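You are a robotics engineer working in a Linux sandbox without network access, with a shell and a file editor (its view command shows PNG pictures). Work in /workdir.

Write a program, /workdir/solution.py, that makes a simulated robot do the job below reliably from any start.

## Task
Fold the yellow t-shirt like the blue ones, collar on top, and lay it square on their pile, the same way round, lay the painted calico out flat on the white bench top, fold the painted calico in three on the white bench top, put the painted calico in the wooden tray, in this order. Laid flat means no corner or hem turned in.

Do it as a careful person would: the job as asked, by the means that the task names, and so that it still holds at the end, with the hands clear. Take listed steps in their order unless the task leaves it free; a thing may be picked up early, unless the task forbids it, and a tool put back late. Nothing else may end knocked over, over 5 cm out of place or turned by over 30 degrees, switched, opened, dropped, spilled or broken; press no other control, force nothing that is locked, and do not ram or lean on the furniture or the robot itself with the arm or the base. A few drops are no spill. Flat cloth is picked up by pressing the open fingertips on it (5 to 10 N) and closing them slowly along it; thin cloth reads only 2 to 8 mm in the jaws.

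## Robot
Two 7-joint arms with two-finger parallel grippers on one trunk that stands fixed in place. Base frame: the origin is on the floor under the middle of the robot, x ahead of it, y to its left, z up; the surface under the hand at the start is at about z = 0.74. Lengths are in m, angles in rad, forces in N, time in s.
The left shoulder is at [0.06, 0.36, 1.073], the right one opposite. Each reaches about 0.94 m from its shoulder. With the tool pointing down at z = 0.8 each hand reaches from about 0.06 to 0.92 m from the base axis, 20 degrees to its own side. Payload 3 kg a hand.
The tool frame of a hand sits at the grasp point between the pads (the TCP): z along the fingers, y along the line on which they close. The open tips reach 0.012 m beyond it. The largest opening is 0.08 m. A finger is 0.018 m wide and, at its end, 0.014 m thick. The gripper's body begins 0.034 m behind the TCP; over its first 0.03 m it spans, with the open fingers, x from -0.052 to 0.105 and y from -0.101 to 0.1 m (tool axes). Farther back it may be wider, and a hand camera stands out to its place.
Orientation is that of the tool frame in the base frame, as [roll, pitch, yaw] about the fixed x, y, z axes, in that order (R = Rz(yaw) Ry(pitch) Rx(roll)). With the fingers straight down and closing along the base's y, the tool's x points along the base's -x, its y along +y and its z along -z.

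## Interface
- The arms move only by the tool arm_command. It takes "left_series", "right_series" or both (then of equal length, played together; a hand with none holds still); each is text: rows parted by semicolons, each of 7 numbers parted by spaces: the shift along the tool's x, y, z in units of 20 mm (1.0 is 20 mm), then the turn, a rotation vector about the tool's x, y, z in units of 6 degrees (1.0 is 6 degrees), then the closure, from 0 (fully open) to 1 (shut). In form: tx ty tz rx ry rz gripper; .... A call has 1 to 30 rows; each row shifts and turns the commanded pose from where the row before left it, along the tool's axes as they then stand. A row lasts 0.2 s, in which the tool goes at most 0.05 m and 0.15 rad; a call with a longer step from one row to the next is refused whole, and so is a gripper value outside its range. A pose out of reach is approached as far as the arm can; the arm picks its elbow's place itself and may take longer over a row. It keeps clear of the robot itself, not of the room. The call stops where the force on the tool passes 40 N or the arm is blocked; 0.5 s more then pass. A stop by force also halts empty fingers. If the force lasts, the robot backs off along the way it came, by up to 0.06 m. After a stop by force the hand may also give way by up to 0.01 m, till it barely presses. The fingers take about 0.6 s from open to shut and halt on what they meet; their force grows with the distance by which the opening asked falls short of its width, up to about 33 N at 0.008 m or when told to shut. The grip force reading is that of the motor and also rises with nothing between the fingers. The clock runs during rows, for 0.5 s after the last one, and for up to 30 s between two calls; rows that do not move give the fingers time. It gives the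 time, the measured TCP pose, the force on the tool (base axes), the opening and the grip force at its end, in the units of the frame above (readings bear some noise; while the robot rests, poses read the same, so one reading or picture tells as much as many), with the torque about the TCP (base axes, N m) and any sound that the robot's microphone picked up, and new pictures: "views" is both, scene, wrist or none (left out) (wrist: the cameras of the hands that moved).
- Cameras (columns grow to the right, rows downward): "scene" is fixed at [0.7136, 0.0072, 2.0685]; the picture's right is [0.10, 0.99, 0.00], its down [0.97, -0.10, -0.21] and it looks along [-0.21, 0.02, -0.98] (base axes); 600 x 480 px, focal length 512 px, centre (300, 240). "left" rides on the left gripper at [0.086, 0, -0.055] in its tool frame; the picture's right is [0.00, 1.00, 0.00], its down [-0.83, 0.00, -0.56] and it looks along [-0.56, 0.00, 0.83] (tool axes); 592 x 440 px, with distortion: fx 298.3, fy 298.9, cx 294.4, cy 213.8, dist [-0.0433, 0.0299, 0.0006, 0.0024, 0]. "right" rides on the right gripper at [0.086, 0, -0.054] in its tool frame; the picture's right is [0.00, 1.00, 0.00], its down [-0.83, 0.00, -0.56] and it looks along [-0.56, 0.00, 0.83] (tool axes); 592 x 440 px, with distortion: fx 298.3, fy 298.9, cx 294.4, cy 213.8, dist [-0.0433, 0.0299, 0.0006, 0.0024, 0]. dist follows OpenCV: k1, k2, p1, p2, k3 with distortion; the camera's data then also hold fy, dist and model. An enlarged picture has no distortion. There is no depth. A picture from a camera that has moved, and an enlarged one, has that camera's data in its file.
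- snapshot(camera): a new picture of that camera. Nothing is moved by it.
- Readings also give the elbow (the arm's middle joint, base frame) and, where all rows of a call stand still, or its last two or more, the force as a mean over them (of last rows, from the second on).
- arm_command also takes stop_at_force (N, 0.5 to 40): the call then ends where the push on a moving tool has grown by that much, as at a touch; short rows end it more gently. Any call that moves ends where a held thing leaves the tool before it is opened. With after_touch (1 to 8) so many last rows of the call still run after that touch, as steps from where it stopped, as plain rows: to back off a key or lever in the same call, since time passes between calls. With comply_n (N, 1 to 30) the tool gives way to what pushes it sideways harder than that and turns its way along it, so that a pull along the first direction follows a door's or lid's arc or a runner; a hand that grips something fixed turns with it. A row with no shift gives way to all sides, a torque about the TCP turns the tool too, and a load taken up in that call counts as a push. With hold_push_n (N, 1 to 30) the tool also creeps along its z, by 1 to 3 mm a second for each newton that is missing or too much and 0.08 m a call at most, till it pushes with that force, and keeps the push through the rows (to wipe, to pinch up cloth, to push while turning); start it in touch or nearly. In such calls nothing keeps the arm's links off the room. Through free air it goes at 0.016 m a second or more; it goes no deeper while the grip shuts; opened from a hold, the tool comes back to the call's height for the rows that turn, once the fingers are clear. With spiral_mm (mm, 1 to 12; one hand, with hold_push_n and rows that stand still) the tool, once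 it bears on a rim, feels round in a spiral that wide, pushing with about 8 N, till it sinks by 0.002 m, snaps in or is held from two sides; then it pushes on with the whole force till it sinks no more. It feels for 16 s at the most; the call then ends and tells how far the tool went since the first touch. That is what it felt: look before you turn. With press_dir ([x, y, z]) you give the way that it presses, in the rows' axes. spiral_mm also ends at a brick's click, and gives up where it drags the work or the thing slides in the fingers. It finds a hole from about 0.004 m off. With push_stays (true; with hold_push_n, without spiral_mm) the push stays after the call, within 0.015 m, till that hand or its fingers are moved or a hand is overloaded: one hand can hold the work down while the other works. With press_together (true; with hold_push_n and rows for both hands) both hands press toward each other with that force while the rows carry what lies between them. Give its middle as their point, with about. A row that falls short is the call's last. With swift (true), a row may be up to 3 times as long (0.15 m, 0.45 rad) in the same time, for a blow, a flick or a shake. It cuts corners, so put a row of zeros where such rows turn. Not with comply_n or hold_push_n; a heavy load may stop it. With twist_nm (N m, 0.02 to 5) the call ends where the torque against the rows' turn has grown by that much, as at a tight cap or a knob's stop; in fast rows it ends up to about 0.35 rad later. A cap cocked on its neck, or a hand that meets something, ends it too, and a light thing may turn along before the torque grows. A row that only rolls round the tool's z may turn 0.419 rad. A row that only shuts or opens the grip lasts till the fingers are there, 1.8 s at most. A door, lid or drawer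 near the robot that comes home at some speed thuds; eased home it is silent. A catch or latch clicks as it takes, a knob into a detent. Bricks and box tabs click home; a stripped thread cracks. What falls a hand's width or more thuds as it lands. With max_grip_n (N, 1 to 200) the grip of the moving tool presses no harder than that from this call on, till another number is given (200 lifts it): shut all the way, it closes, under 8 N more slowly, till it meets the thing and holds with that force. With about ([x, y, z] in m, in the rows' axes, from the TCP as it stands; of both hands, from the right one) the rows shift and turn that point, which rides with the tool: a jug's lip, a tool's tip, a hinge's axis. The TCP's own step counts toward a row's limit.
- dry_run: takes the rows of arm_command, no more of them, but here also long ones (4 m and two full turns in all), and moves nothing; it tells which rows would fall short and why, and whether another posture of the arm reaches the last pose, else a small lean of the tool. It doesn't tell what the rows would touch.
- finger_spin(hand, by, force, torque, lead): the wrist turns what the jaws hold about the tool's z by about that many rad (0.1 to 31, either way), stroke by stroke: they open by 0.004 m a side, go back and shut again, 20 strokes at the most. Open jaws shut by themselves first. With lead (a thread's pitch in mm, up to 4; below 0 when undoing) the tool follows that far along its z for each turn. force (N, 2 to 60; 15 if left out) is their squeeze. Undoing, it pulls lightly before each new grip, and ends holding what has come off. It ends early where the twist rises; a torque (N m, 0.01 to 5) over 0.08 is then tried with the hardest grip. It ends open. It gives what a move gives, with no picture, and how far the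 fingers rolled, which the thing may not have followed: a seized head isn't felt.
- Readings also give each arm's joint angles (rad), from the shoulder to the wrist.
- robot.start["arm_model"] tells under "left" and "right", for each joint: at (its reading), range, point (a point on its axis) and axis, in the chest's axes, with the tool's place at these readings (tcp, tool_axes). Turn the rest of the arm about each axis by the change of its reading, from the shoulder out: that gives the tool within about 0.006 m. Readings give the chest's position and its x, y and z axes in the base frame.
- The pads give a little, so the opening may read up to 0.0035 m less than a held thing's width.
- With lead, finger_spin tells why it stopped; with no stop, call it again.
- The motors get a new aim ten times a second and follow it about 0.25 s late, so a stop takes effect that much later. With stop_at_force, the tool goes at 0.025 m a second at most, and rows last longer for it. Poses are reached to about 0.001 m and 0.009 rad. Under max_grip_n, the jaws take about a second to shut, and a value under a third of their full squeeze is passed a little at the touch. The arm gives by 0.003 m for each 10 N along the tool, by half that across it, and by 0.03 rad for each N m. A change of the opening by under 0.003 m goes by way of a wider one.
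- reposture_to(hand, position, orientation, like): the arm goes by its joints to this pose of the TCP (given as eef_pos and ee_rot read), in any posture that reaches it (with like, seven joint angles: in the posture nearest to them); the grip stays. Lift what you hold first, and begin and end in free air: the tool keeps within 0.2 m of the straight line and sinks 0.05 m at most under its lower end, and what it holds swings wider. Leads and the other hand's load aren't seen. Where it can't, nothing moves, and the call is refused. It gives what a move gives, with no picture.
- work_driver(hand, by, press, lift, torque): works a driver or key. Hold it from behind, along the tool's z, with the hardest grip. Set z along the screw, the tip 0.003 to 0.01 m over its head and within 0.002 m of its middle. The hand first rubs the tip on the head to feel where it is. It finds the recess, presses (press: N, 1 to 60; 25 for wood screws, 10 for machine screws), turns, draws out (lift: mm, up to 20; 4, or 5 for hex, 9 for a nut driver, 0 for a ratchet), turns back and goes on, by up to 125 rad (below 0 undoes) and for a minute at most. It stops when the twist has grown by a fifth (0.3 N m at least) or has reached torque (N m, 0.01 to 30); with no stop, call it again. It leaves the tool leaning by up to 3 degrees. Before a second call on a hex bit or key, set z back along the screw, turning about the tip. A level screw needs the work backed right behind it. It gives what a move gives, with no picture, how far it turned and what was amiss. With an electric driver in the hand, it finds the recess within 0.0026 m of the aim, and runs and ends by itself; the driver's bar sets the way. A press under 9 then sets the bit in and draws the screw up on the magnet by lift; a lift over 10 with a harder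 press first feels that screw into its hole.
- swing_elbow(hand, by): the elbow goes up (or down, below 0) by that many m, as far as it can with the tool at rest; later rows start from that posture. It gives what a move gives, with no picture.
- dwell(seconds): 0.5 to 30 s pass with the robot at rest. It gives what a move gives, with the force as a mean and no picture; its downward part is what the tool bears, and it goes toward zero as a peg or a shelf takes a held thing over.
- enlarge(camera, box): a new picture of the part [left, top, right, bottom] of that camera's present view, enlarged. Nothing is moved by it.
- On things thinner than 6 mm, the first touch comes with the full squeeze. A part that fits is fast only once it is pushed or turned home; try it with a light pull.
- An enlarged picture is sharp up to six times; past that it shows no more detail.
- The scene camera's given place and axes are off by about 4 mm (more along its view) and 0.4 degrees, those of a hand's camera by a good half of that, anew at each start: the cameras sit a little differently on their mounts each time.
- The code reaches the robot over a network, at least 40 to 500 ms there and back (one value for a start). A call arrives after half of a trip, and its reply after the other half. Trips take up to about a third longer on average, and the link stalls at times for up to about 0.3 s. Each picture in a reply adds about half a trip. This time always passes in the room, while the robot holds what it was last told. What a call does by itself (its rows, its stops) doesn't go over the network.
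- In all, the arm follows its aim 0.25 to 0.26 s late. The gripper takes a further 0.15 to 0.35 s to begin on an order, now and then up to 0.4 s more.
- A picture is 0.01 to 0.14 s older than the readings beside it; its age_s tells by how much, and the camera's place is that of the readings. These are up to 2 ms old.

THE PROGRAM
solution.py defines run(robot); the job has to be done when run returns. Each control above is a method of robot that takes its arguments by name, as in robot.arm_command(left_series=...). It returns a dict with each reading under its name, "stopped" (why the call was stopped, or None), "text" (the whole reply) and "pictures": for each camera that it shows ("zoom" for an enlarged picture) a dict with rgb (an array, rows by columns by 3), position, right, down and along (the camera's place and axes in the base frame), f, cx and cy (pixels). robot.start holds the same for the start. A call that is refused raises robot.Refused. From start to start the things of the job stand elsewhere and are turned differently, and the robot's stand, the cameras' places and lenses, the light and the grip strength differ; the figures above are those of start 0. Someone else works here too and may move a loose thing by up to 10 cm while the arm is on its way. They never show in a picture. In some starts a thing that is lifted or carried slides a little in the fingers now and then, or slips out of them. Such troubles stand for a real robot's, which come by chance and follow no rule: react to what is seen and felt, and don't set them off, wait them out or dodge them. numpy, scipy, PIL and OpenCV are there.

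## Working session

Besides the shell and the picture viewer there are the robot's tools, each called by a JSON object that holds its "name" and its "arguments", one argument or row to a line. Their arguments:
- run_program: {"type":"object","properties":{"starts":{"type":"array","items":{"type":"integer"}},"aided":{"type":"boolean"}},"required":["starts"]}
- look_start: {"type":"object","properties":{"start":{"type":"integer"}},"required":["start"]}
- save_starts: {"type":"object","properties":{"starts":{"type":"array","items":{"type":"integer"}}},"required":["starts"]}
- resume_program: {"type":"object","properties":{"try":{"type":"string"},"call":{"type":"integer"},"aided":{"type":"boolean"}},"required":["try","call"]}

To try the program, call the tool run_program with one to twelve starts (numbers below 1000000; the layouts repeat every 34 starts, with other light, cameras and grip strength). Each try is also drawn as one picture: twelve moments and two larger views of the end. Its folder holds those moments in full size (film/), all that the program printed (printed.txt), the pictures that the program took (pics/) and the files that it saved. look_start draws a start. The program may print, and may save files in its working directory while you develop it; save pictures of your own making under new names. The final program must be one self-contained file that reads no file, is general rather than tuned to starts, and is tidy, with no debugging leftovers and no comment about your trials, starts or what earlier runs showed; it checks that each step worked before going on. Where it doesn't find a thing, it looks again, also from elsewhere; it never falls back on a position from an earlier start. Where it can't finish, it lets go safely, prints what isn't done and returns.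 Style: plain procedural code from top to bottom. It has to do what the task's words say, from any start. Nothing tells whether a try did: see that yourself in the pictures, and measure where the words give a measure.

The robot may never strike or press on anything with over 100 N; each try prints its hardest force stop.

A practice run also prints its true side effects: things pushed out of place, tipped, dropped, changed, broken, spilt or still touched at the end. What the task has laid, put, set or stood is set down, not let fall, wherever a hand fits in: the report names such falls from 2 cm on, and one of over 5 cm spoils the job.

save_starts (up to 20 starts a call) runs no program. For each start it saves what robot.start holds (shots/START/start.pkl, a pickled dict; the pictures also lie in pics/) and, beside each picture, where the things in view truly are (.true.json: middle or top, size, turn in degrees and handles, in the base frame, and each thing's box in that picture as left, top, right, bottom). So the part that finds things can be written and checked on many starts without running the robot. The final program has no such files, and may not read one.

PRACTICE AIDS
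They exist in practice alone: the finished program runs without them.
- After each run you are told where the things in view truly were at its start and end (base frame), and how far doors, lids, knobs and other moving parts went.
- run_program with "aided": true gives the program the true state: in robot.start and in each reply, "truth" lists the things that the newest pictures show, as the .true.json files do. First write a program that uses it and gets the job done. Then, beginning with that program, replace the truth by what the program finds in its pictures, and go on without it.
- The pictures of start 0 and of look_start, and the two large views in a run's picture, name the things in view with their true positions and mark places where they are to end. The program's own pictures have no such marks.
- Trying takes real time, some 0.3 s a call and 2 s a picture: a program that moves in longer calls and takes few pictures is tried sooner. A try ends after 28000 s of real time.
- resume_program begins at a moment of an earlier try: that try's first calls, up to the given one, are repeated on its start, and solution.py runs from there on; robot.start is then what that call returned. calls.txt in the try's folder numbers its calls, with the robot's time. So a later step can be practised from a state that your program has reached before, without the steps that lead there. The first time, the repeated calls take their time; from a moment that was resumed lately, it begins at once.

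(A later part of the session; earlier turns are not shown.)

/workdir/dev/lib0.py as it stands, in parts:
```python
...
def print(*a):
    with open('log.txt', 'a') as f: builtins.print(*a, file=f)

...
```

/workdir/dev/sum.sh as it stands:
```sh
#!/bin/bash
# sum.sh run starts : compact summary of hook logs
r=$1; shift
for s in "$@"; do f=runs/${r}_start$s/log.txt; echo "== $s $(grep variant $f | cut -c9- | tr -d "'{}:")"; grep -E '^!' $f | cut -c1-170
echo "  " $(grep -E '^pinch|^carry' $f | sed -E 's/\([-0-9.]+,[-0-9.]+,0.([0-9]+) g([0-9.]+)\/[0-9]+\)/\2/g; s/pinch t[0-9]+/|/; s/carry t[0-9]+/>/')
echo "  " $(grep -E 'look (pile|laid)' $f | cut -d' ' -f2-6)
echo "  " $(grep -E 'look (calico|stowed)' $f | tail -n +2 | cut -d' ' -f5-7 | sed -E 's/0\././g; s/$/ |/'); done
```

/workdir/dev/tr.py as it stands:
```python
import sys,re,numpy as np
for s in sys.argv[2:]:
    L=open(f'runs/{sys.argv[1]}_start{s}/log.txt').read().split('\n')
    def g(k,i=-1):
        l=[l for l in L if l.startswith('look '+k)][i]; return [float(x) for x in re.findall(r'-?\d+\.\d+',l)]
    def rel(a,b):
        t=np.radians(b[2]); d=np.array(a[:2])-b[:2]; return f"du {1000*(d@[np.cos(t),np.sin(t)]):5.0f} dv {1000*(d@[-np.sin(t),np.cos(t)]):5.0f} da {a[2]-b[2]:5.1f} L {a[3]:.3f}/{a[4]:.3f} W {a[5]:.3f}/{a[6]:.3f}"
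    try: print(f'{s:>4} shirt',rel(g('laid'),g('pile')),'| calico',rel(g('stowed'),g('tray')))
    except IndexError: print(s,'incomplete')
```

```bash
cd /workdir && bash dev/sum.sh 019 1 28 20 7 16 4 8 11 14 19 22 23; python3 dev/tr.py 019 1 28 20 7 16 4 8 11 14 19 22 23
```

```text
== 1 
   | l2.8 r3.2 > l2.8 r3.2 | l2.9 r2.8 > l2.9 r2.8 | l3.2 r3.4 > l3.2 r3.4 | l7.7 r8.2 > l7.6 r7.1 | l2.5 r2.2 > l2.5 r2.2 | l2.4 r2.4 > l2.4 r2.4 | l6.3 > l4.5
   pile (0.451,-0.262) a1.9 L0.208/0.211 W0.176/0.180 laid_packet (0.452,-0.267) a-1.8 L0.219/0.226 W0.189/0.199
   L.268/.282 W.220/.263 A.0606 | L.390/.401 W.256/.272 A.0965 | L.393/.412 W.258/.276 A.0988 | L.411/.431 W.257/.273 A.1071 | L.416/.431 W.258/.276 A.1083 | L.412/.427 W.259/.276 A.1074 | L.412/.427 W.259/.277 A.1074 | L.415/.433 W.261/.275 A.1098 | L.418/.432 W.260/.277 A.1102 | L.275/.287 W.269/.276 A.0742 | L.137/.146 W.276/.278 A.0379 | L.260/.265 W.149/.154 A.0373 |
== 28 
   | l4.2 r3.1 > l4.1 r3.1 | l2.8 r2.7 > l2.5 r2.7 | l3.7 r3.4 > l3.7 r3.4 | l7.5 r8.4 > l7.1 r8.0 | l2.7 r2.5 > l2.7 r2.5 | l2.3 r2.0 > l2.3 r2.7 | l9.1 > l5.9
   pile (0.450,-0.237) a-1.7 L0.218/0.222 W0.177/0.179 laid_packet (0.459,-0.233) a-0.9 L0.219/0.222 W0.212/0.224
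   L.418/.434 W.268/.281 A.1134 | L.418/.433 W.266/.282 A.1131 | L.417/.430 W.266/.280 A.1123 | L.277/.290 W.269/.276 A.0749 | L.136/.141 W.273/.275 A.0371 | L.261/.271 W.137/.150 A.0326 |
== 20 
   | l2.7 r3.6 > l2.8 r3.6 | l2.6 r2.8 > l2.7 r2.5 | l3.4 r2.8 > l3.4 r2.8 | l6.5 r7.1 > l6.5 r6.3 | l2.1 r2.5 > l2.1 r2.5 | l2.5 r2.6 > l2.5 r2.7 | l6.9 > l6.2
   pile (0.352,-0.249) a4.5 L0.208/0.209 W0.178/0.180 laid_packet (0.354,-0.253) a4.5 L0.222/0.225 W0.203/0.215
   L.418/.435 W.267/.281 A.1133 | L.417/.432 W.267/.281 A.1127 | L.415/.430 W.267/.281 A.1126 | L.279/.288 W.268/.278 A.0756 | L.133/.143 W.274/.277 A.0368 | L.267/.282 W.099/.109 A.0257 |
== 7 
   | l3.4 r2.5 > l3.1 r2.3 | l4.0 r2.5 > l4.0 r2.5 | l3.8 r3.4 > l3.8 r3.3 | l6.8 r6.6 > l7.1 r6.6 | l2.6 r2.4 > l2.6 r2.4 | l2.3 r2.4 > l2.3 r2.7 | l8.9 > l5.5
   pile (0.451,-0.166) a-1.7 L0.207/0.209 W0.179/0.181 laid_packet (0.456,-0.170) a-3.0 L0.221/0.222 W0.195/0.207
   L.376/.415 W.278/.394 A.1033 | L.418/.428 W.265/.279 A.1107 | L.417/.431 W.266/.278 A.1124 | L.274/.288 W.268/.277 A.0744 | L.276/.288 W.269/.278 A.0747 | L.136/.142 W.273/.277 A.0376 | L.263/.271 W.138/.148 A.0336 |
== 16 
!REACH left  (row 3: the arm would meet the other arm; short by 0.031 m and 0.0 rad)
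!SEND None t279 l(0.645,0.243,0.8599 g30.9/0) r(0.331,0.249,0.8809 g30.5/0)
   | l3.1 r2.7 > l2.5 r2.8 | l2.5 r3.1 > l2.4 r3.1 | l3.7 r3.7 > l3.7 r3.7 | l7.6 r8.7 > l7.1 r8.4 | l2.4 r2.4 > l2.2 r2.5 | l6.2 r2.7 > l2.4 r2.7 | l6.5 > l4.9
   pile (0.451,-0.187) a1.6 L0.208/0.210 W0.175/0.176 laid_packet (0.460,-0.187) a2.5 L0.212/0.214 W0.183/0.187
   L.418/.432 W.266/.281 A.1128 | L.417/.431 W.266/.280 A.1122 | L.416/.429 W.266/.280 A.1122 | L.282/.289 W.269/.277 A.0762 | L.129/.133 W.274/.278 A.0349 | L.263/.272 W.085/.102 A.0223 |
== 4 
   | l3.0 r3.5 > l2.7 r3.5 | l2.9 r3.2 > l2.7 r3.2 | l3.4 r3.0 > l3.3 r3.0 | l8.8 r7.5 > l8.7 r7.0 | l2.4 r2.1 > l2.4 r2.1 | l2.4 r2.4 > l2.4 r2.4 | l5.0 > l4.9
   pile (0.402,-0.269) a1.6 L0.216/0.220 W0.180/0.182 laid_packet (0.400,-0.270) a0.2 L0.213/0.216 W0.185/0.192
   L.419/.434 W.268/.282 A.1137 | L.418/.433 W.267/.282 A.1132 | L.416/.432 W.267/.281 A.1130 | L.275/.289 W.267/.278 A.0744 | L.135/.145 W.275/.279 A.0371 | L.264/.270 W.144/.157 A.0374 |
== 8 
   | l3.4 r4.0 > l3.5 r4.1 | l3.1 r3.8 > l3.2 r3.8 | l3.0 r3.6 > l3.0 r3.6 | l8.0 r8.3 > l7.6 r8.3 | l2.7 r2.4 > l2.7 r2.4 | l2.3 r2.6 > l2.3 r2.6 | l6.4 > l5.3
   pile (0.453,-0.263) a2.9 L0.212/0.214 W0.179/0.180 laid_packet (0.451,-0.266) a1.6 L0.218/0.220 W0.180/0.185
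   L.416/.435 W.266/.280 A.1120 | L.415/.429 W.264/.279 A.1111 | L.413/.426 W.265/.280 A.1112 | L.278/.287 W.269/.276 A.0750 | L.136/.144 W.272/.275 A.0372 | L.259/.269 W.140/.152 A.0339 |
== 11 
   | l2.2 r3.1 > l2.2 r3.1 | l4.3 r3.0 > l3.5 r3.0 | l3.2 r3.5 > l3.2 r3.3 | l8.7 r7.8 > l7.8 r8.0 | l2.5 r2.8 > l2.5 r2.8 | l2.3 r2.4 > l2.3 r2.4 | l7.1 > l6.6
   pile (0.447,-0.380) a-0.7 L0.208/0.210 W0.179/0.181 laid_packet (0.450,-0.384) a-0.4 L0.220/0.223 W0.174/0.179
   L.398/.432 W.267/.280 A.1034 | L.417/.432 W.266/.281 A.1125 | L.417/.431 W.266/.279 A.1125 | L.278/.288 W.268/.277 A.0752 | L.135/.144 W.273/.277 A.0372 | L.262/.271 W.088/.097 A.0231 |
== 14 
!SEND stopped in row 14 (right hand): the force on the tool passed its limit at 40 N (the readin t123 l(0.625,0.105,0.8642 g3.2/44) r(0.623,-0.027,0.8645 g3.0/43)
!SEND stopped in row 4 (left hand): the arm was blocked (arm near the other arm); the commanded  t124 l(0.645,0.108,0.8623 g3.2/44) r(0.642,-0.026,0.8613 g3.0/45)
!REACH right (row 5: the arm would meet the robot's body; short by 0.005 m and 0.0 rad)
!SEND None t185 l(0.327,-0.209,0.8163 g35.0/0) r(0.325,-0.347,0.8132 g34.8/0)
   | l2.6 r2.5 > l2.3 r2.5 | l2.6 r3.1 > l2.3 r2.8 | l3.2 r3.0 > l3.2 r3.0 | l8.3 r7.2 > l8.2 r6.8 | l2.4 r2.5 > l2.4 r2.5 | l2.2 r2.4 > l2.2 r2.4 | l5.3 > l4.7
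   pile (0.401,-0.286) a-3.3 L0.207/0.209 W0.181/0.183 laid_packet (0.408,-0.289) a-2.2 L0.239/0.242 W0.197/0.206
   L.367/.429 W.270/.286 A.0971 | L.418/.433 W.267/.282 A.1131 | L.416/.432 W.266/.280 A.1127 | L.275/.288 W.266/.274 A.0742 | L.135/.142 W.274/.276 A.0371 | L.252/.267 W.150/.156 A.0367 |
== 19 
!REACH right (row 5: the arm would meet the robot's body; short by 0.005 m and 0.0 rad)
!SEND None t202 l(0.315,-0.245,0.8154 g35.5/0) r(0.320,-0.383,0.8114 g34.8/0)
   | l2.4 r3.6 > l2.4 r3.6 | l3.4 r4.4 > l3.4 r4.4 | l3.5 r3.5 > l3.4 r3.2 | l7.8 r7.9 > l7.3 r7.3 | l2.7 r2.5 > l2.7 r2.5 | l2.4 r2.7 > l2.4 r2.7 | l9.0 > l6.9
   pile (0.394,-0.318) a0.1 L0.212/0.215 W0.181/0.181 laid_packet (0.390,-0.320) a-0.6 L0.215/0.217 W0.192/0.201
   L.419/.435 W.267/.280 A.1121 | L.417/.432 W.266/.280 A.1123 | L.414/.427 W.267/.281 A.1119 | L.276/.289 W.270/.275 A.0751 | L.136/.144 W.274/.277 A.0376 | L.260/.266 W.138/.147 A.0319 |
== 22 
!REACH right (row 5: the arm would meet the robot's body; short by 0.005 m and 0.0 rad)
!SEND None t188 l(0.323,-0.289,0.8157 g34.8/0) r(0.318,-0.422,0.8134 g34.7/0)
   | l2.7 r3.4 > l2.7 r3.0 | l2.9 r4.3 > l2.8 r4.3 | l4.0 r7.8 > l4.0 r3.4 | l8.2 r8.1 > l7.7 r7.0 | l2.6 r2.6 > l2.6 r2.6 | l2.6 r2.4 > l2.6 r2.4 | l7.5 > l6.0
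   pile (0.397,-0.364) a-3.3 L0.209/0.211 W0.180/0.182 laid_packet (0.397,-0.368) a-2.7 L0.216/0.222 W0.183/0.191
   L.343/.405 W.285/.408 A.0999 | L.417/.432 W.267/.281 A.1126 | L.414/.429 W.266/.280 A.1120 | L.276/.287 W.267/.277 A.0743 | L.135/.143 W.274/.277 A.0372 | L.263/.270 W.143/.154 A.0366 |
== 23 
!SEND stopped in row 12 (right hand): the held thing left the tool; the commanded pose is now th t189 l(0.577,0.103,0.7592 g22.9/2) r(0.575,-0.031,0.7588 g21.2/2)
   | l2.7 r2.5 > l2.6 r2.5 | l2.6 r2.6 > l2.4 r2.6 | l4.4 r3.2 > l4.4 r3.2 | l7.8 r7.5 > l7.3 r7.5 | l2.8 r2.6 > l2.8 r2.6 | l5.3 r5.5 > l2.4 r2.5 | l8.2 > l5.9
   pile (0.350,-0.302) a3.9 L0.212/0.215 W0.181/0.183 laid_packet (0.346,-0.307) a0.7 L0.220/0.222 W0.187/0.194
   L.418/.434 W.268/.282 A.1107 | L.419/.435 W.268/.282 A.1137 | L.418/.432 W.268/.283 A.1139 | L.278/.291 W.269/.279 A.0756 | L.131/.145 W.275/.279 A.0367 | L.265/.273 W.147/.152 A.0380 |
   1 shirt du     1 dv    -5 da  -3.7 L 0.219/0.226 W 0.189/0.199 | calico du     0 dv    -6 da  -1.4 L 0.260/0.265 W 0.149/0.154
  28 shirt du     9 dv     4 da   0.8 L 0.219/0.222 W 0.212/0.224 | calico du     4 dv    -4 da  -3.5 L 0.261/0.271 W 0.137/0.150
  20 shirt du     2 dv    -4 da   0.0 L 0.222/0.225 W 0.203/0.215 | calico du     2 dv    11 da  -6.0 L 0.267/0.282 W 0.099/0.109
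   7 shirt du     5 dv    -4 da  -1.3 L 0.221/0.222 W 0.195/0.207 | calico du     4 dv    -4 da   0.1 L 0.263/0.271 W 0.138/0.148
  16 shirt du     9 dv    -0 da   0.9 L 0.212/0.214 W 0.183/0.187 | calico du     5 dv    -0 da  -8.4 L 0.263/0.272 W 0.085/0.102
   4 shirt du    -2 dv    -1 da  -1.4 L 0.213/0.216 W 0.185/0.192 | calico du    15 dv    -2 da   1.3 L 0.264/0.270 W 0.144/0.157
   8 shirt du    -2 dv    -3 da  -1.3 L 0.218/0.220 W 0.180/0.185 | calico du    -5 dv    -8 da  -4.5 L 0.259/0.269 W 0.140/0.152
  11 shirt du     3 dv    -4 da   0.3 L 0.220/0.223 W 0.174/0.179 | calico du     6 dv    17 da  -2.5 L 0.262/0.271 W 0.088/0.097
  14 shirt du     7 dv    -3 da   1.1 L 0.239/0.242 W 0.197/0.206 | calico du    -5 dv   -14 da  -3.6 L 0.252/0.267 W 0.150/0.156
  19 shirt du    -4 dv    -2 da  -0.7 L 0.215/0.217 W 0.192/0.201 | calico du    -5 dv    -7 da  -4.4 L 0.260/0.266 W 0.138/0.147
  22 shirt du     0 dv    -4 da   0.6 L 0.216/0.222 W 0.183/0.191 | calico du    -1 dv   -15 da  -5.4 L 0.263/0.270 W 0.143/0.154
  23 shirt du    -4 dv    -5 da  -3.2 L 0.220/0.222 W 0.187/0.194 | calico du     2 dv   -10 da  -4.8 L 0.265/0.273 W 0.147/0.152
```

View /workdir/runs/019_start20/film.png

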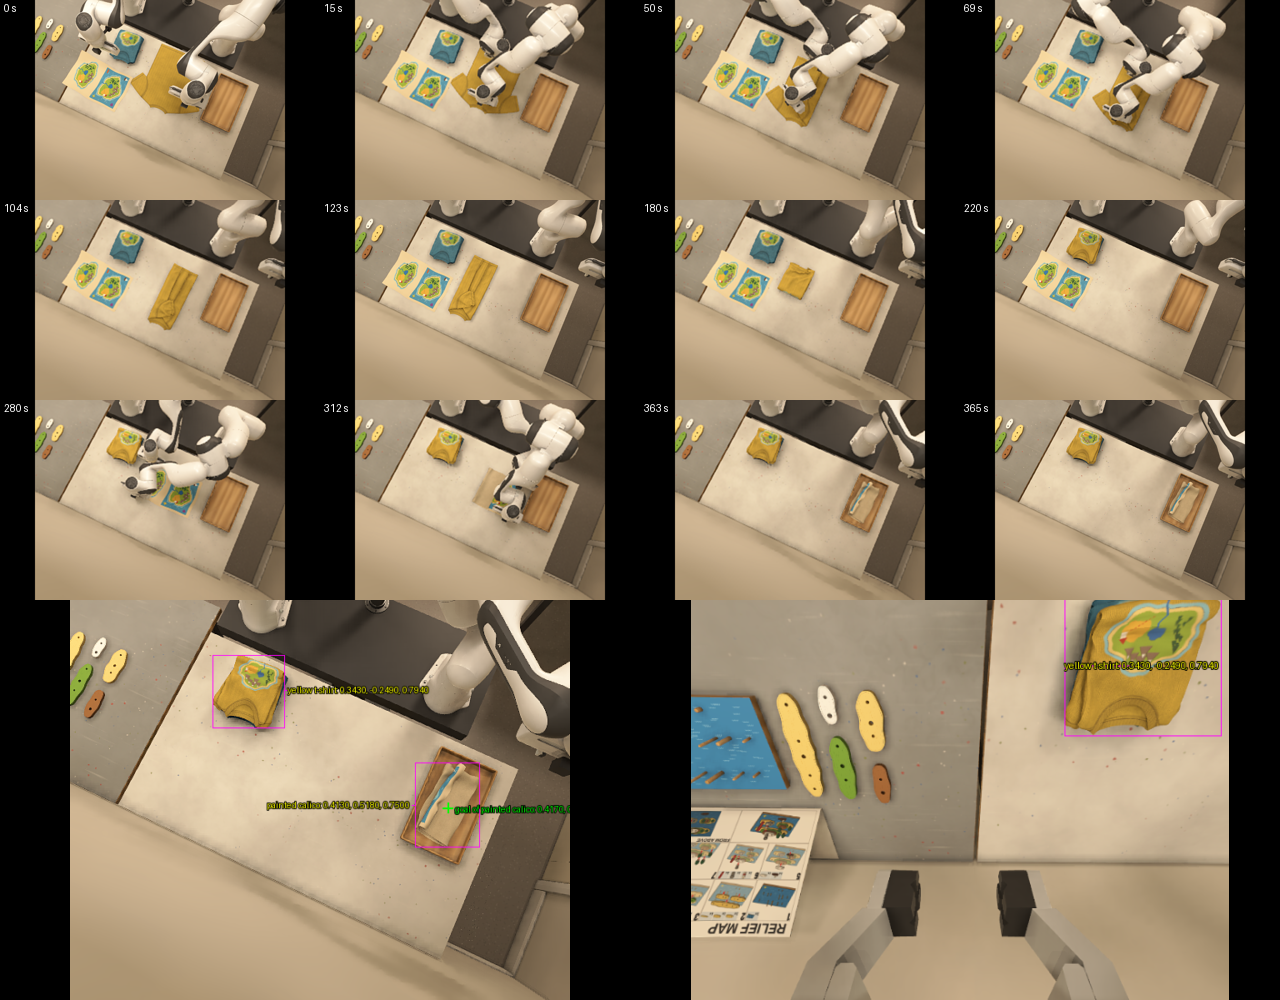

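```bash
cd /workdir && python3 -c "
import cv2; print(cv2.imread('runs/019_start20/film.png').shape)"; ls runs/017_start0 runs/017_start0/pics 2>/dev/null | head -20; du -sh runs; cat runs/019_start14/log.txt
```

```text
(1000, 1280, 3)
runs/017_start0:
calls.txt
film.png
log.txt
printed.txt
solution.py
173M	runs
warp [ 1.0003 -0.0012  0.0021  0.0012  1.0003 -0.0055] {'left': [0.12, 0.18], 'right': [0.12, 0.16], 'scene': [0.1, 0.16]}
look pile (0.401,-0.286) a-3.3 L0.207/0.209 W0.181/0.183 A0.0367
look tray (0.603,0.512) a0.3 L0.349/0.350 W0.207/0.209 A0.0728
look shirt (0.513,0.070) a0.3 L0.432/0.446 W0.330/0.473 A0.1556
edge r 5
edge l 1
pinch t25 l(0.616,0.309,0.7544 g2.6/24) r(0.321,0.229,0.7545 g2.5/22)
carry t28 l(0.615,0.050,0.7622 g2.3/24) r(0.320,0.132,0.7592 g2.5/23)
look shirt (0.506,0.047) a-0.7 L0.431/0.451 W0.260/0.323 A0.1184
press t47 l(0.683,0.090,0.7555 g60.1/0) r(0.402,0.131,0.7549 g59.4/0)
look shirt (0.526,0.107) a-0.8 L0.429/0.449 W0.260/0.347 A0.1190
edge r 1
edge l 3
pinch t68 l(0.631,-0.094,0.7545 g2.6/22) r(0.333,-0.011,0.7546 g3.1/44)
carry t71 l(0.631,0.172,0.7602 g2.3/23) r(0.333,0.099,0.7587 g2.8/44)
look shirt (0.528,0.132) a0.2 L0.432/0.446 W0.179/0.182 A0.0775
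look calico (0.691,-0.329) a89.4 L0.367/0.429 W0.270/0.286 A0.0971
look shirt (0.528,0.132) a0.2 L0.432/0.446 W0.179/0.182 A0.0775
press t96 l(0.668,0.041,0.7582 g59.2/0) r(0.388,0.041,0.7570 g60.1/0)
look shirt (0.528,0.040) a0.1 L0.430/0.444 W0.179/0.180 A0.0771
edge l 0
edge r 3
pinch t119 l(0.324,0.107,0.7567 g3.2/44) r(0.321,-0.027,0.7563 g3.0/44)
!SEND stopped in row 14 (right hand): the force on the tool passed its limit at 40 N (the readin t123 l(0.625,0.105,0.8642 g3.2/44) r(0.623,-0.027,0.8645 g3.0/43)
!SEND stopped in row 4 (left hand): the arm was blocked (arm near the other arm); the commanded  t124 l(0.645,0.108,0.8623 g3.2/44) r(0.642,-0.026,0.8613 g3.0/45)
carry t124 l(0.645,0.108,0.8623 g3.2/44) r(0.642,-0.026,0.8613 g3.0/45)
look shirt (0.620,0.041) a1.6 L0.216/0.230 W0.196/0.199 A0.0416
press t149 r(0.480,0.040,0.7629 g79.9/0)
look packet (0.475,0.044) a1.1 L0.222/0.226 W0.193/0.196 A0.0414
edge l -5
edge r -1
pinch t171 l(0.569,0.112,0.7591 g8.3/19) r(0.577,-0.023,0.7612 g7.2/40)
follow [ 0.401 -0.286]
carry t183 l(0.335,-0.209,0.8119 g8.2/18) r(0.326,-0.347,0.8132 g6.8/38)
!REACH right (row 5: the arm would meet the robot's body; short by 0.005 m and 0.0 rad)
!SEND None t185 l(0.327,-0.209,0.8163 g35.0/0) r(0.325,-0.347,0.8132 g34.8/0)
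look laid_packet (0.408,-0.289) a-2.2 L0.239/0.242 W0.197/0.206 A0.0450
look calico (0.691,-0.329) a89.4 L0.367/0.429 W0.270/0.286 A0.0971
press t206 r(0.652,0.163,0.7539 g59.8/0)
look calico (0.686,-0.005) a86.2 L0.418/0.433 W0.267/0.282 A0.1131
press t224 l(0.452,0.230,0.7537 g60.1/0) r(0.451,0.009,0.7538 g59.8/0)
look calico (0.492,0.119) a89.4 L0.416/0.432 W0.266/0.280 A0.1127
edge l 2
edge r -1
pinch t244 l(0.606,-0.079,0.7538 g2.4/44) r(0.371,-0.081,0.7538 g2.5/43)
carry t247 l(0.606,0.102,0.7577 g2.4/44) r(0.373,0.118,0.7562 g2.5/42)
look calico (0.491,0.161) a90.0 L0.275/0.288 W0.266/0.274 A0.0742
edge l 2
edge r 5
pinch t272 l(0.606,0.282,0.7538 g2.2/44) r(0.370,0.282,0.7539 g2.4/42)
carry t275 l(0.605,0.082,0.7576 g2.2/44) r(0.368,0.087,0.7604 g2.4/42)
look calico (0.496,0.098) a81.6 L0.135/0.142 W0.274/0.276 A0.0371
edge l 0
pinch t301 l(0.383,0.113,0.7547 g5.3/44)
follow [0.603 0.512]
carry t315 l(0.518,0.511,0.7662 g4.7/44)
look tray (0.603,0.512) a0.4 L0.349/0.350 W0.207/0.209 A0.0728
look stowed_calico (0.598,0.498) a-3.2 L0.252/0.267 W0.150/0.156 A0.0367
end t322  2904
```

```bash
cd /workdir && python3 - <<'E'
import cv2,numpy as np
T=[];P=[]
for s in [1,28,20,7,16,4,8,11,14,19,22,23]:
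    im=cv2.imread(f'runs/019_start{s}/film.png')[600:,70:570]
    m=((im[...,0]>200)&(im[...,2]>200)&(im[...,1]<80)).astype('u1')
    n,lab,st,c=cv2.connectedComponentsWithStats(cv2.dilate(m,np.ones((5,5))))
    b=sorted(st[1:].tolist(),key=lambda r:-r[2]*r[3])[:2]; b.sort(key=lambda r:r[0])
    for r,o in zip(b,(P,T)):
        cx,cy=r[0]+r[2]/2,r[1]+r[3]/2; w=max(r[2],r[3])*0.62
        M=np.array([[150/w,0,150-cx*150/w],[0,150/w,150-cy*150/w]])
        t=cv2.warpAffine(im,M,(300,300),flags=cv2.INTER_CUBIC); cv2.putText(t,str(s),(3,20),0,0.7,(0,0,255),2); o.append(t)
cv2.imwrite('v_T.png',np.vstack([np.hstack(T[:4]),np.hstack(T[4:8]),np.hstack(T[8:])]))
cv2.imwrite('v_P.png',np.vstack([np.hstack(P[:4]),np.hstack(P[4:8]),np.hstack(P[8:])]))
E
```

```text
(no output)
```

View /workdir/v_T.png

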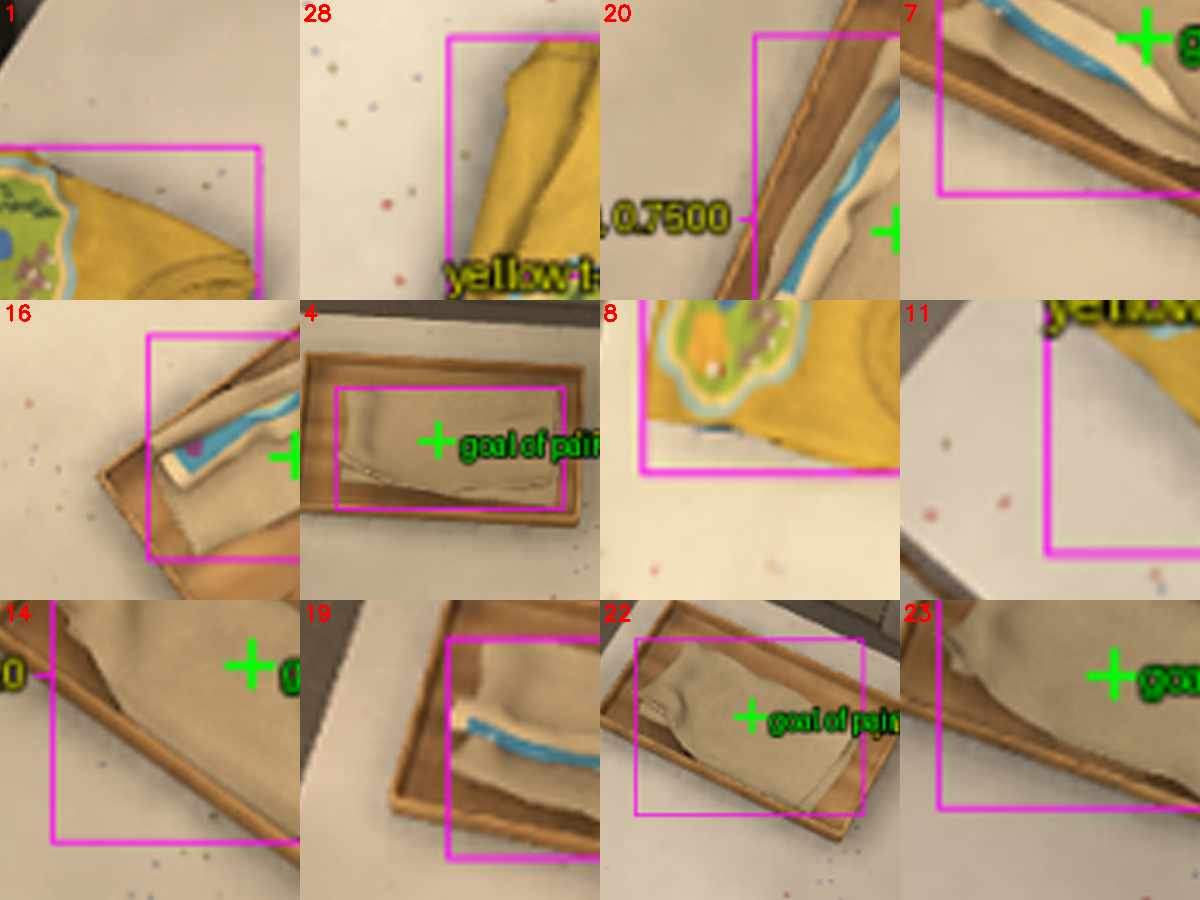

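View /workdir/v_P.png

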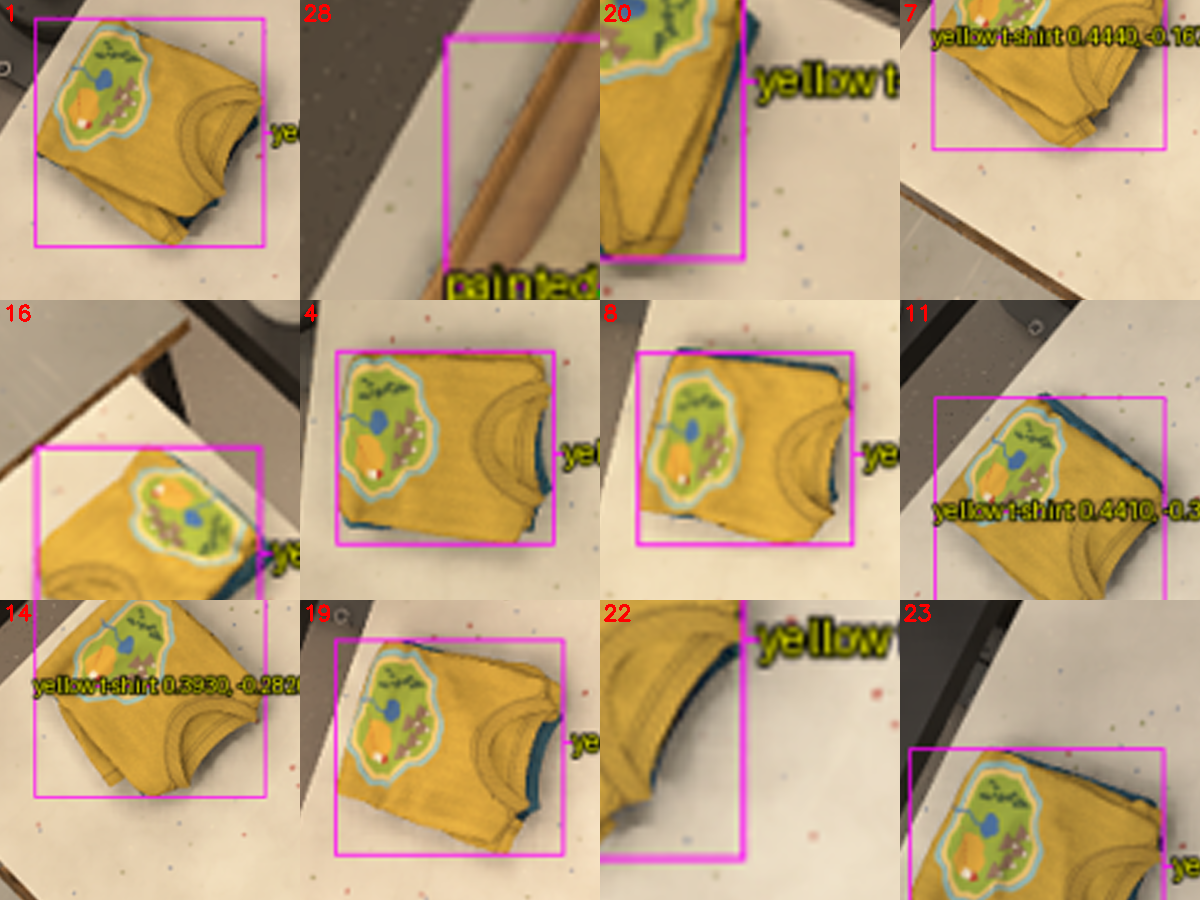

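```bash
cd /workdir && python3 - <<'E'
import cv2,numpy as np
T=[]
for s in [28,7,16,11,19,8]:
    im=cv2.imread(f'runs/019_start{s}/film.png')[600:,70:570].copy(); cv2.putText(im,str(s),(3,20),0,0.7,(0,0,255),2); T.append(im)
cv2.imwrite('v_T.png',np.vstack([np.hstack(T[:3]),np.hstack(T[3:])]))
E
```

```text
(no output)
```

View /workdir/v_T.png

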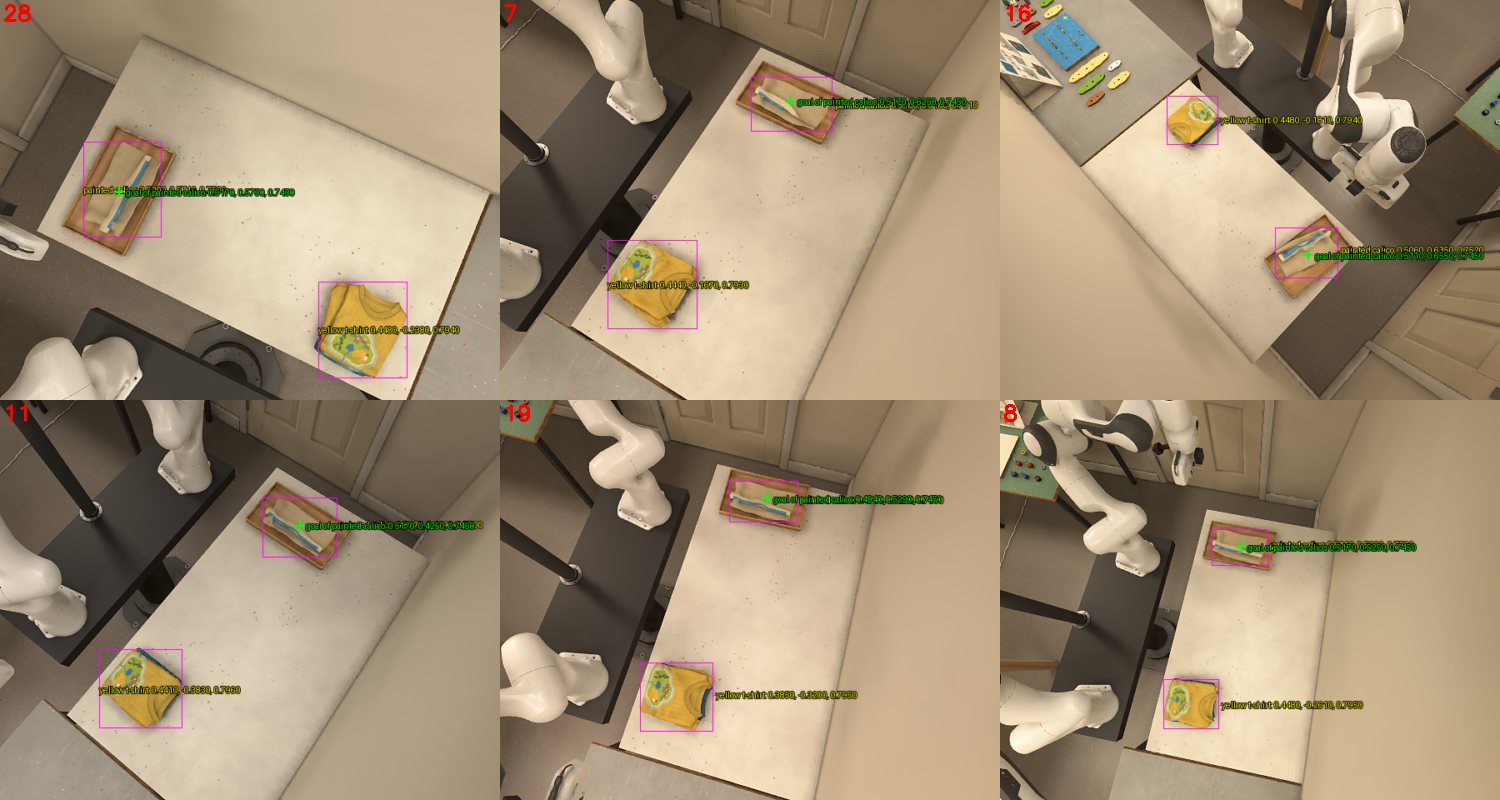

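```bash
cd /workdir
sed -n 1,200p dev/e12.py; cat dev/_ids.py | cut -c1-200 | head -20; cat dev/rc.py; cat dev/g1.py
```

```text
X = np.array([1.0, 0.0]); Y = np.array([0.0, 1.0])
def turned(p, degrees):
    e = unit(np.radians(degrees))
    return p[0] * e + p[1] * perp(e)

def shove(at, pivot, legs, thick=0.004, force=4, opening=0.06, level=0.0):
    """legs: (shift, turn) from the start"""
    marks = np.array([[0, 0, 0]] + [np.r_[s, t] for s, t in legs], float)
    far = max(np.linalg.norm(p - pivot) for p, _ in at.values())
    steps = []
    for a, b in zip(marks, marks[1:]):
        n = int(np.ceil(max((np.linalg.norm((b - a)[:2]) + far * np.radians(abs(b - a)[2])) / 0.018, abs(b - a)[2] / 7.5, 2)))
        steps += [a + (b - a) * k / n for k in range(1, n + 1)]
    goals = {h: spot(p, TOUCH + level + thick + 0.04, y, closure(opening)) for h, (p, y) in at.items()}
    approach(goals)
    move({h: [s - np.r_[0, 0, 0.038, 0, 0, 0, 0]] for h, s in goals.items()}, step=0.02)
    paths = {}
    for h, (p, y) in at.items():
        s = state(h)
        paths[h] = np.array([s] * (6 + int(thick / 0.003)) + [np.r_[pivot + m[:2] + turned(p - pivot, m[2]), s[2], y + m[2], s[4:]] for m in steps])
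    send(paths, hold_push_n=force); log('shoved')

def fold_over(at, n, crease, land, height=0.55, rows=14):
    paths, ahead = {}, {}
    for h in at:
        s = state(h); d = s[:2] @ n - crease - 0.016
        ahead[h] = at[h][1] - 2 * (at[h][1] @ n) * n
        y1 = yaw_along(ahead[h], s[3])
        paths[h] = np.array([spot(s[:2] - n * (d - 0.003) * (1 - np.cos(t)), s[2] + 0.002 + (TOUCH + land - s[2]) * t / np.pi + height * d * np.sin(t), s[3] + (y1 - s[3]) * (1 - np.cos(t)) / 2) for t in np.linspace(0, np.pi, rows + 1)[1:]])
    send(paths); log('folded')
    let_go(ahead)

def lift(hs, n, length, clear):
    send({h: np.array([spot(state(h)[:2] - n * length * 0.7 * t, state(h)[2] + (length + clear) * t, state(h)[3]) for t in np.linspace(0, 1, 13)[1:]]) for h in hs}); log('lifted')


def calico_part(pile, tray, V):
    v = survey((0.19, 0.88, -0.28, 0.56)); P = v['xy'][yellow(v)]
    sure_pinch({'left': (P.mean(0) + 0.02 * Y + 0.03 * X, Y, 0)}, test=None)
    hy = min(tray['mid'][1] + 0.04, 0.58)
    move({'left': [spot(P.mean(0) + 0.06 * Y, 1.08), spot((0.82, hy), 1.08, 0, 1, (15, 0)), spot((0.82, hy), 0.80, 0, 1, (15, 0)), spot((0.82, hy), 0.81, 0, 0, (15, 0))]}, settle=3)
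    heap = {'mid': np.array([0.86, hy + 0.05]), 'u': X, 'v': Y, 'length': 0.3, 'width': 0.3}
    def look(name, box=(0.22, 0.80, -0.22, 0.56), e=Y):
        v = survey(box); m = calico_mask(v, [pile, tray, heap]); P = v['xy'][m]
        b = box_of(P, e)
        b['corner'] = {(i, j): P[np.argmax(P @ (i * b['u'] + j * b['v']))] for i in (1, -1) for j in (1, -1)}
        print(name, np.round([*b['mid'], np.degrees(angle(b['u'])), b['length'], np.ptp(P @ b['u']), b['width'], np.ptp(P @ b['v'])], 3), len(P)); return b
    b = look('calico', (0.4, 1.0, -0.72, 0.1))
    goal = np.array([max(0.36, pile['mid'][0] - 0.09) + 0.133, min(max(0.05, pile['mid'][1] + 0.095 + 0.11 + 0.21), tray['mid'][1] - 0.105 * abs(tray['u'][0]) - 0.175 * abs(tray['u'][1]) - 0.055 - 0.21)])
    p = b['mid'] + 0.38 * b['length'] * b['u'] + 0.04 * b['v']
    dy = min(goal[1] - b['mid'][1], -0.36 + np.sqrt(0.79 ** 2 - (p[0] - 0.06) ** 2) - p[1])
    shove({'right': (p, 0)}, p, [(dy * Y, 90 - np.degrees(angle(b['u'])))], thick=0.0 if b['length'] > 0.4 else 0.01)
    b = look('pulled', (0.3, 1.0, -0.5, 0.4))
    d = goal - b['mid']; t = 90 - np.degrees(angle(b['u']))
    shove({h: (b['mid'] + SIDE[h] * max(0.115, 0.36 * b['length']) * b['u'] + 0.05 * b['v'], -90 * SIDE[h]) for h in HANDS}, b['mid'], [(d[1] * Y, t), (d, t)], thick=0.0 if b['length'] > 0.4 else 0.006)
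    b = look('brought')
    if V['stretch']:
        for j in (1, -1):
            ps = {h: b['corner'][SIDE[h], j] - 0.03 * SIDE[h] * b['u'] - 0.045 * j * b['v'] for h in HANDS}
            d = ps['left'] - ps['right']; e = d / np.linalg.norm(d); more = (0.417 - 0.06 + 0.012 - np.linalg.norm(d)) / 2
            goals = {h: spot(ps[h], TOUCH + 0.045, yaw_along(b['v'], -90 * SIDE[h]), closure(0.03)) for h in HANDS}
            approach(goals); move({h: [s - np.r_[0, 0, 0.04, 0, 0, 0, 0]] for h, s in goals.items()}, step=0.02)
            send({h: np.array([state(h)] * 7 + [state(h) + np.r_[SIDE[h] * e * more * t, 0, 0, 0, 0, 0] for t in np.linspace(0, 1, 9)]) for h in HANDS}, hold_push_n=4); log('stretched')
            b = look('stretched')
    for s, f in ((1, 0.138), (-1, None)):
        f = f or b['length'] / 2 - 0.001
        ends = {h: b['corner'][s, -SIDE[h]] for h in HANDS}
        mid, e = (ends['left'] + ends['right']) / 2, -b['v']
        half = max(0.1165, (ends['left'] - ends['right']) @ e / 2 - 0.017)
        at = {h: (ends[h] - ((ends[h] - mid) @ e - SIDE[h] * half) * e, s * b['u'], 0) for h in HANDS}
        for k in range(2):
            if pinch(at, test=is_calico, views='wrist', **V['pinch']): break
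            let_go({h: at[h][1] for h in at}, sweep=0.01)
        n = s * b['u']; paths = {}
        for h in HANDS:
            st = state(h); d = f + (at[h][0] - b['mid']) @ n - b['length'] / 2 - V['pinch']['bite'] - 0.003
            paths[h] = np.array([spot(st[:2] - n * d * (1 - np.cos(t)), st[2] + 0.002 + (TOUCH + (0.004 if s == 1 else 0.006) - st[2]) * t / np.pi + V['height'] * d * np.sin(t), st[3]) for t in np.linspace(0, np.pi, 15)[1:]])
        send(paths); log('folded')
        let_go({h: -n for h in HANDS}, sweep=0.035)
        b = look('flap', e=Y if s == 1 else X)
    for k, T in enumerate(V['take']):
        T = dict(T); slow = T.pop('slow', 0)
        n = b['u'] * (1 if k % 2 == 0 else -1); p = b['mid'] + n * b['length'] / 2
        print('take', V['take'][k])
        if slow: send({'left': np.array([state('left')])}, max_grip_n=slow)
        pinch({'left': (p, n, -90)}, test=is_calico, thick=0.003, **T)
        s0 = state('left'); s0[6] = 1
        send({'left': np.array([s0 + np.r_[-n * 0.025 * t, 0.05 * t, 0, 0, 0, 0] for t in np.linspace(0, 1, 6)])}, views='wrist', max_grip_n=200); log('tested')
        cv2.imwrite(f'test{k}.png', S['now']['pictures']['left']['rgb'][:, :, ::-1])
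        if k == len(V['take']) - 1: break
        send({'left': np.array([s0 + np.r_[-n * 0.025 * t + n * 0.004, 0.004 + 0.046 * t, 0, 0, 0, 0] for t in np.linspace(1, 0, 6)])})
        let_go({'left': n}, sweep=0.035)
        b = look('again', e=X)
    tu = tray['u']; ty = yaw_along(tu, -90); L = 0.19
    def over(a, z, lean):
        p = tray['mid'] + a * tu
        return spot(p, z, ty, 1, (lean - np.interp(reach('left', p), [0.19, 0.30], [25, 0])) * tu)
    lift(['left'], n, L, 0.05)
    move({'left': [over(0.135, 1.04, 35)]}, step=0.03, settle=3, views='both'); log('over')
    send({'left': np.array([over(0.135 - 0.23 * t, 0.765 + 0.225 * (1 - t ** V['pw']), 35 * max(0, 1 - 2 * t)) for t in np.linspace(0, 1, 20)])}, views='wrist'); log('in tray')
    let_go({'left': -tu}, sweep=0.03)
    park(); enlarged((tray['mid'][0] - 0.22, tray['mid'][0] + 0.22, tray['mid'][1] - 0.18, tray['mid'][1] + 0.18))

PI = lambda bite, margin, rows, tilt=0, force=7, **k: dict(bite=bite, margin=margin, rows=rows, tilt=tilt, force=force, **k)
T = [PI(.05, .025, 1, 2), PI(.05, .025, 1, 1.3, 13), PI(.05, .005, 1, 2.5), PI(.04, .005, 1, 3.5), PI(.06, .015, 1, 2), PI(.06, .015, 6, 2),
     PI(.05, .01, 1, 5), PI(.05, .01, 6, 4, 10), PI(.05, .01, 1, 3, slow=7), PI(.05, .01, 1, 0, 18), PI(.05, .01, 3, 3, carry=1), PI(.065, .01, 3, 0, 5)]
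VARS = {s: dict(pinch=PI(.04, .01, 8), take=[T[(i + 5 * k) % 12] for k in range(6)], height=0.6, pw=1.0, stretch=False) for i, s in enumerate([4, 5, 6, 8, 11, 18, 0, 32, 20, 22, 27, 33])}
np.set_printoptions(suppress=True)
def run(robot):
    init(robot)
    V = VARS[start_id(robot)]; print(V)
    move({h: [spot((0.45, 0.22 * SIDE[h]), 1.08, 0, 0)] for h in HANDS}, settle=2, views='wrist')
    S['hp'] = [hand_picture(h) for h in HANDS]
    park()
    box = (0.19, 0.88, -0.28, 0.56)
    pic = enlarged(box)
    for p in S['hp'] + [pic]: balance(p, (0.33, 0.85, -0.25, 0.45))
    print(S['white'])
    calibrate(pic, S['hp'], box)
    pic = robot.snapshot(camera='scene')['pictures']['scene']
    pile = box_of(solid(pic, BENCH, is_teal, 0.778, 7), X)
    P = solid(pic, BENCH, is_wood, 0.765, 15); tray = box_of(P, long_axis(P, X))
    calico_part(pile, tray, V)
    log('end')
IDS = {(0.5998, 0.158, 0.434): 0, (0.5053, 0.212, 0.599): 1, (0.535, 0.18, 0.5162): 2, (0.6491, 0.2449, 0.5504): 3, (0.4865, 0.1849, 0.5833): 4, (0.6459, 0.2501, 0.5017): 5, (0.5154, 0.2264, 0.5246): 
def start_id(robot):
    k=robot.start['left_eef_pos'][:2]+robot.start['right_eef_pos'][:1]
    return IDS[min(IDS,key=lambda q:sum(abs(a-b) for a,b in zip(q,k)))]

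# rectified crops centred on what each zoom picture shows: rc.py out cols halfx halfy z res files
import sys,numpy as np,cv2
sys.path.insert(0,'/workdir/dev')
from rect import load,rect
out,cols,hx,hy,z,res=sys.argv[1],int(sys.argv[2]),*map(float,sys.argv[3:7]); ims=[]
for f in sys.argv[7:]:
    p=load(f); H,W=p['rgb'].shape[:2]
    d=p['along']+p['right']*(W/2-p['cx'])/p['f']+p['down']*(H/2-p['cy'])/p['f']; c=p['position']+d*(0.74-p['position'][2])/d[2]
    im=rect(p,c[0]-hx,c[0]+hx,c[1]-hy,c[1]+hy,z,res)[:int(2*hx/res)-1,:int(2*hy/res)-1].copy()
    cv2.putText(im,f.split('/')[1][4:]+' '+f.split('/')[-1][:3],(30,25),0,0.5,(255,0,0)); ims.append(im)
while len(ims)%cols: ims.append(ims[0]*0)
cv2.imwrite(out,np.vstack([np.hstack(ims[i:i+cols]) for i in range(0,len(ims),cols)])[:,:,::-1])
# g1.py out run zoomindex halfx halfy z res cols starts : centred rectified crops of the n-th last zoom
import sys,glob,subprocess
out,run,idx,hx,hy,z,res,cols=sys.argv[1:9]
fs=[sorted(glob.glob(f'runs/{run}_start{s}/pics/*zoom.png'))[int(idx)] for s in sys.argv[9:]]
subprocess.run(['python3','dev/rc.py',out,cols,hx,hy,z,res]+fs)
```

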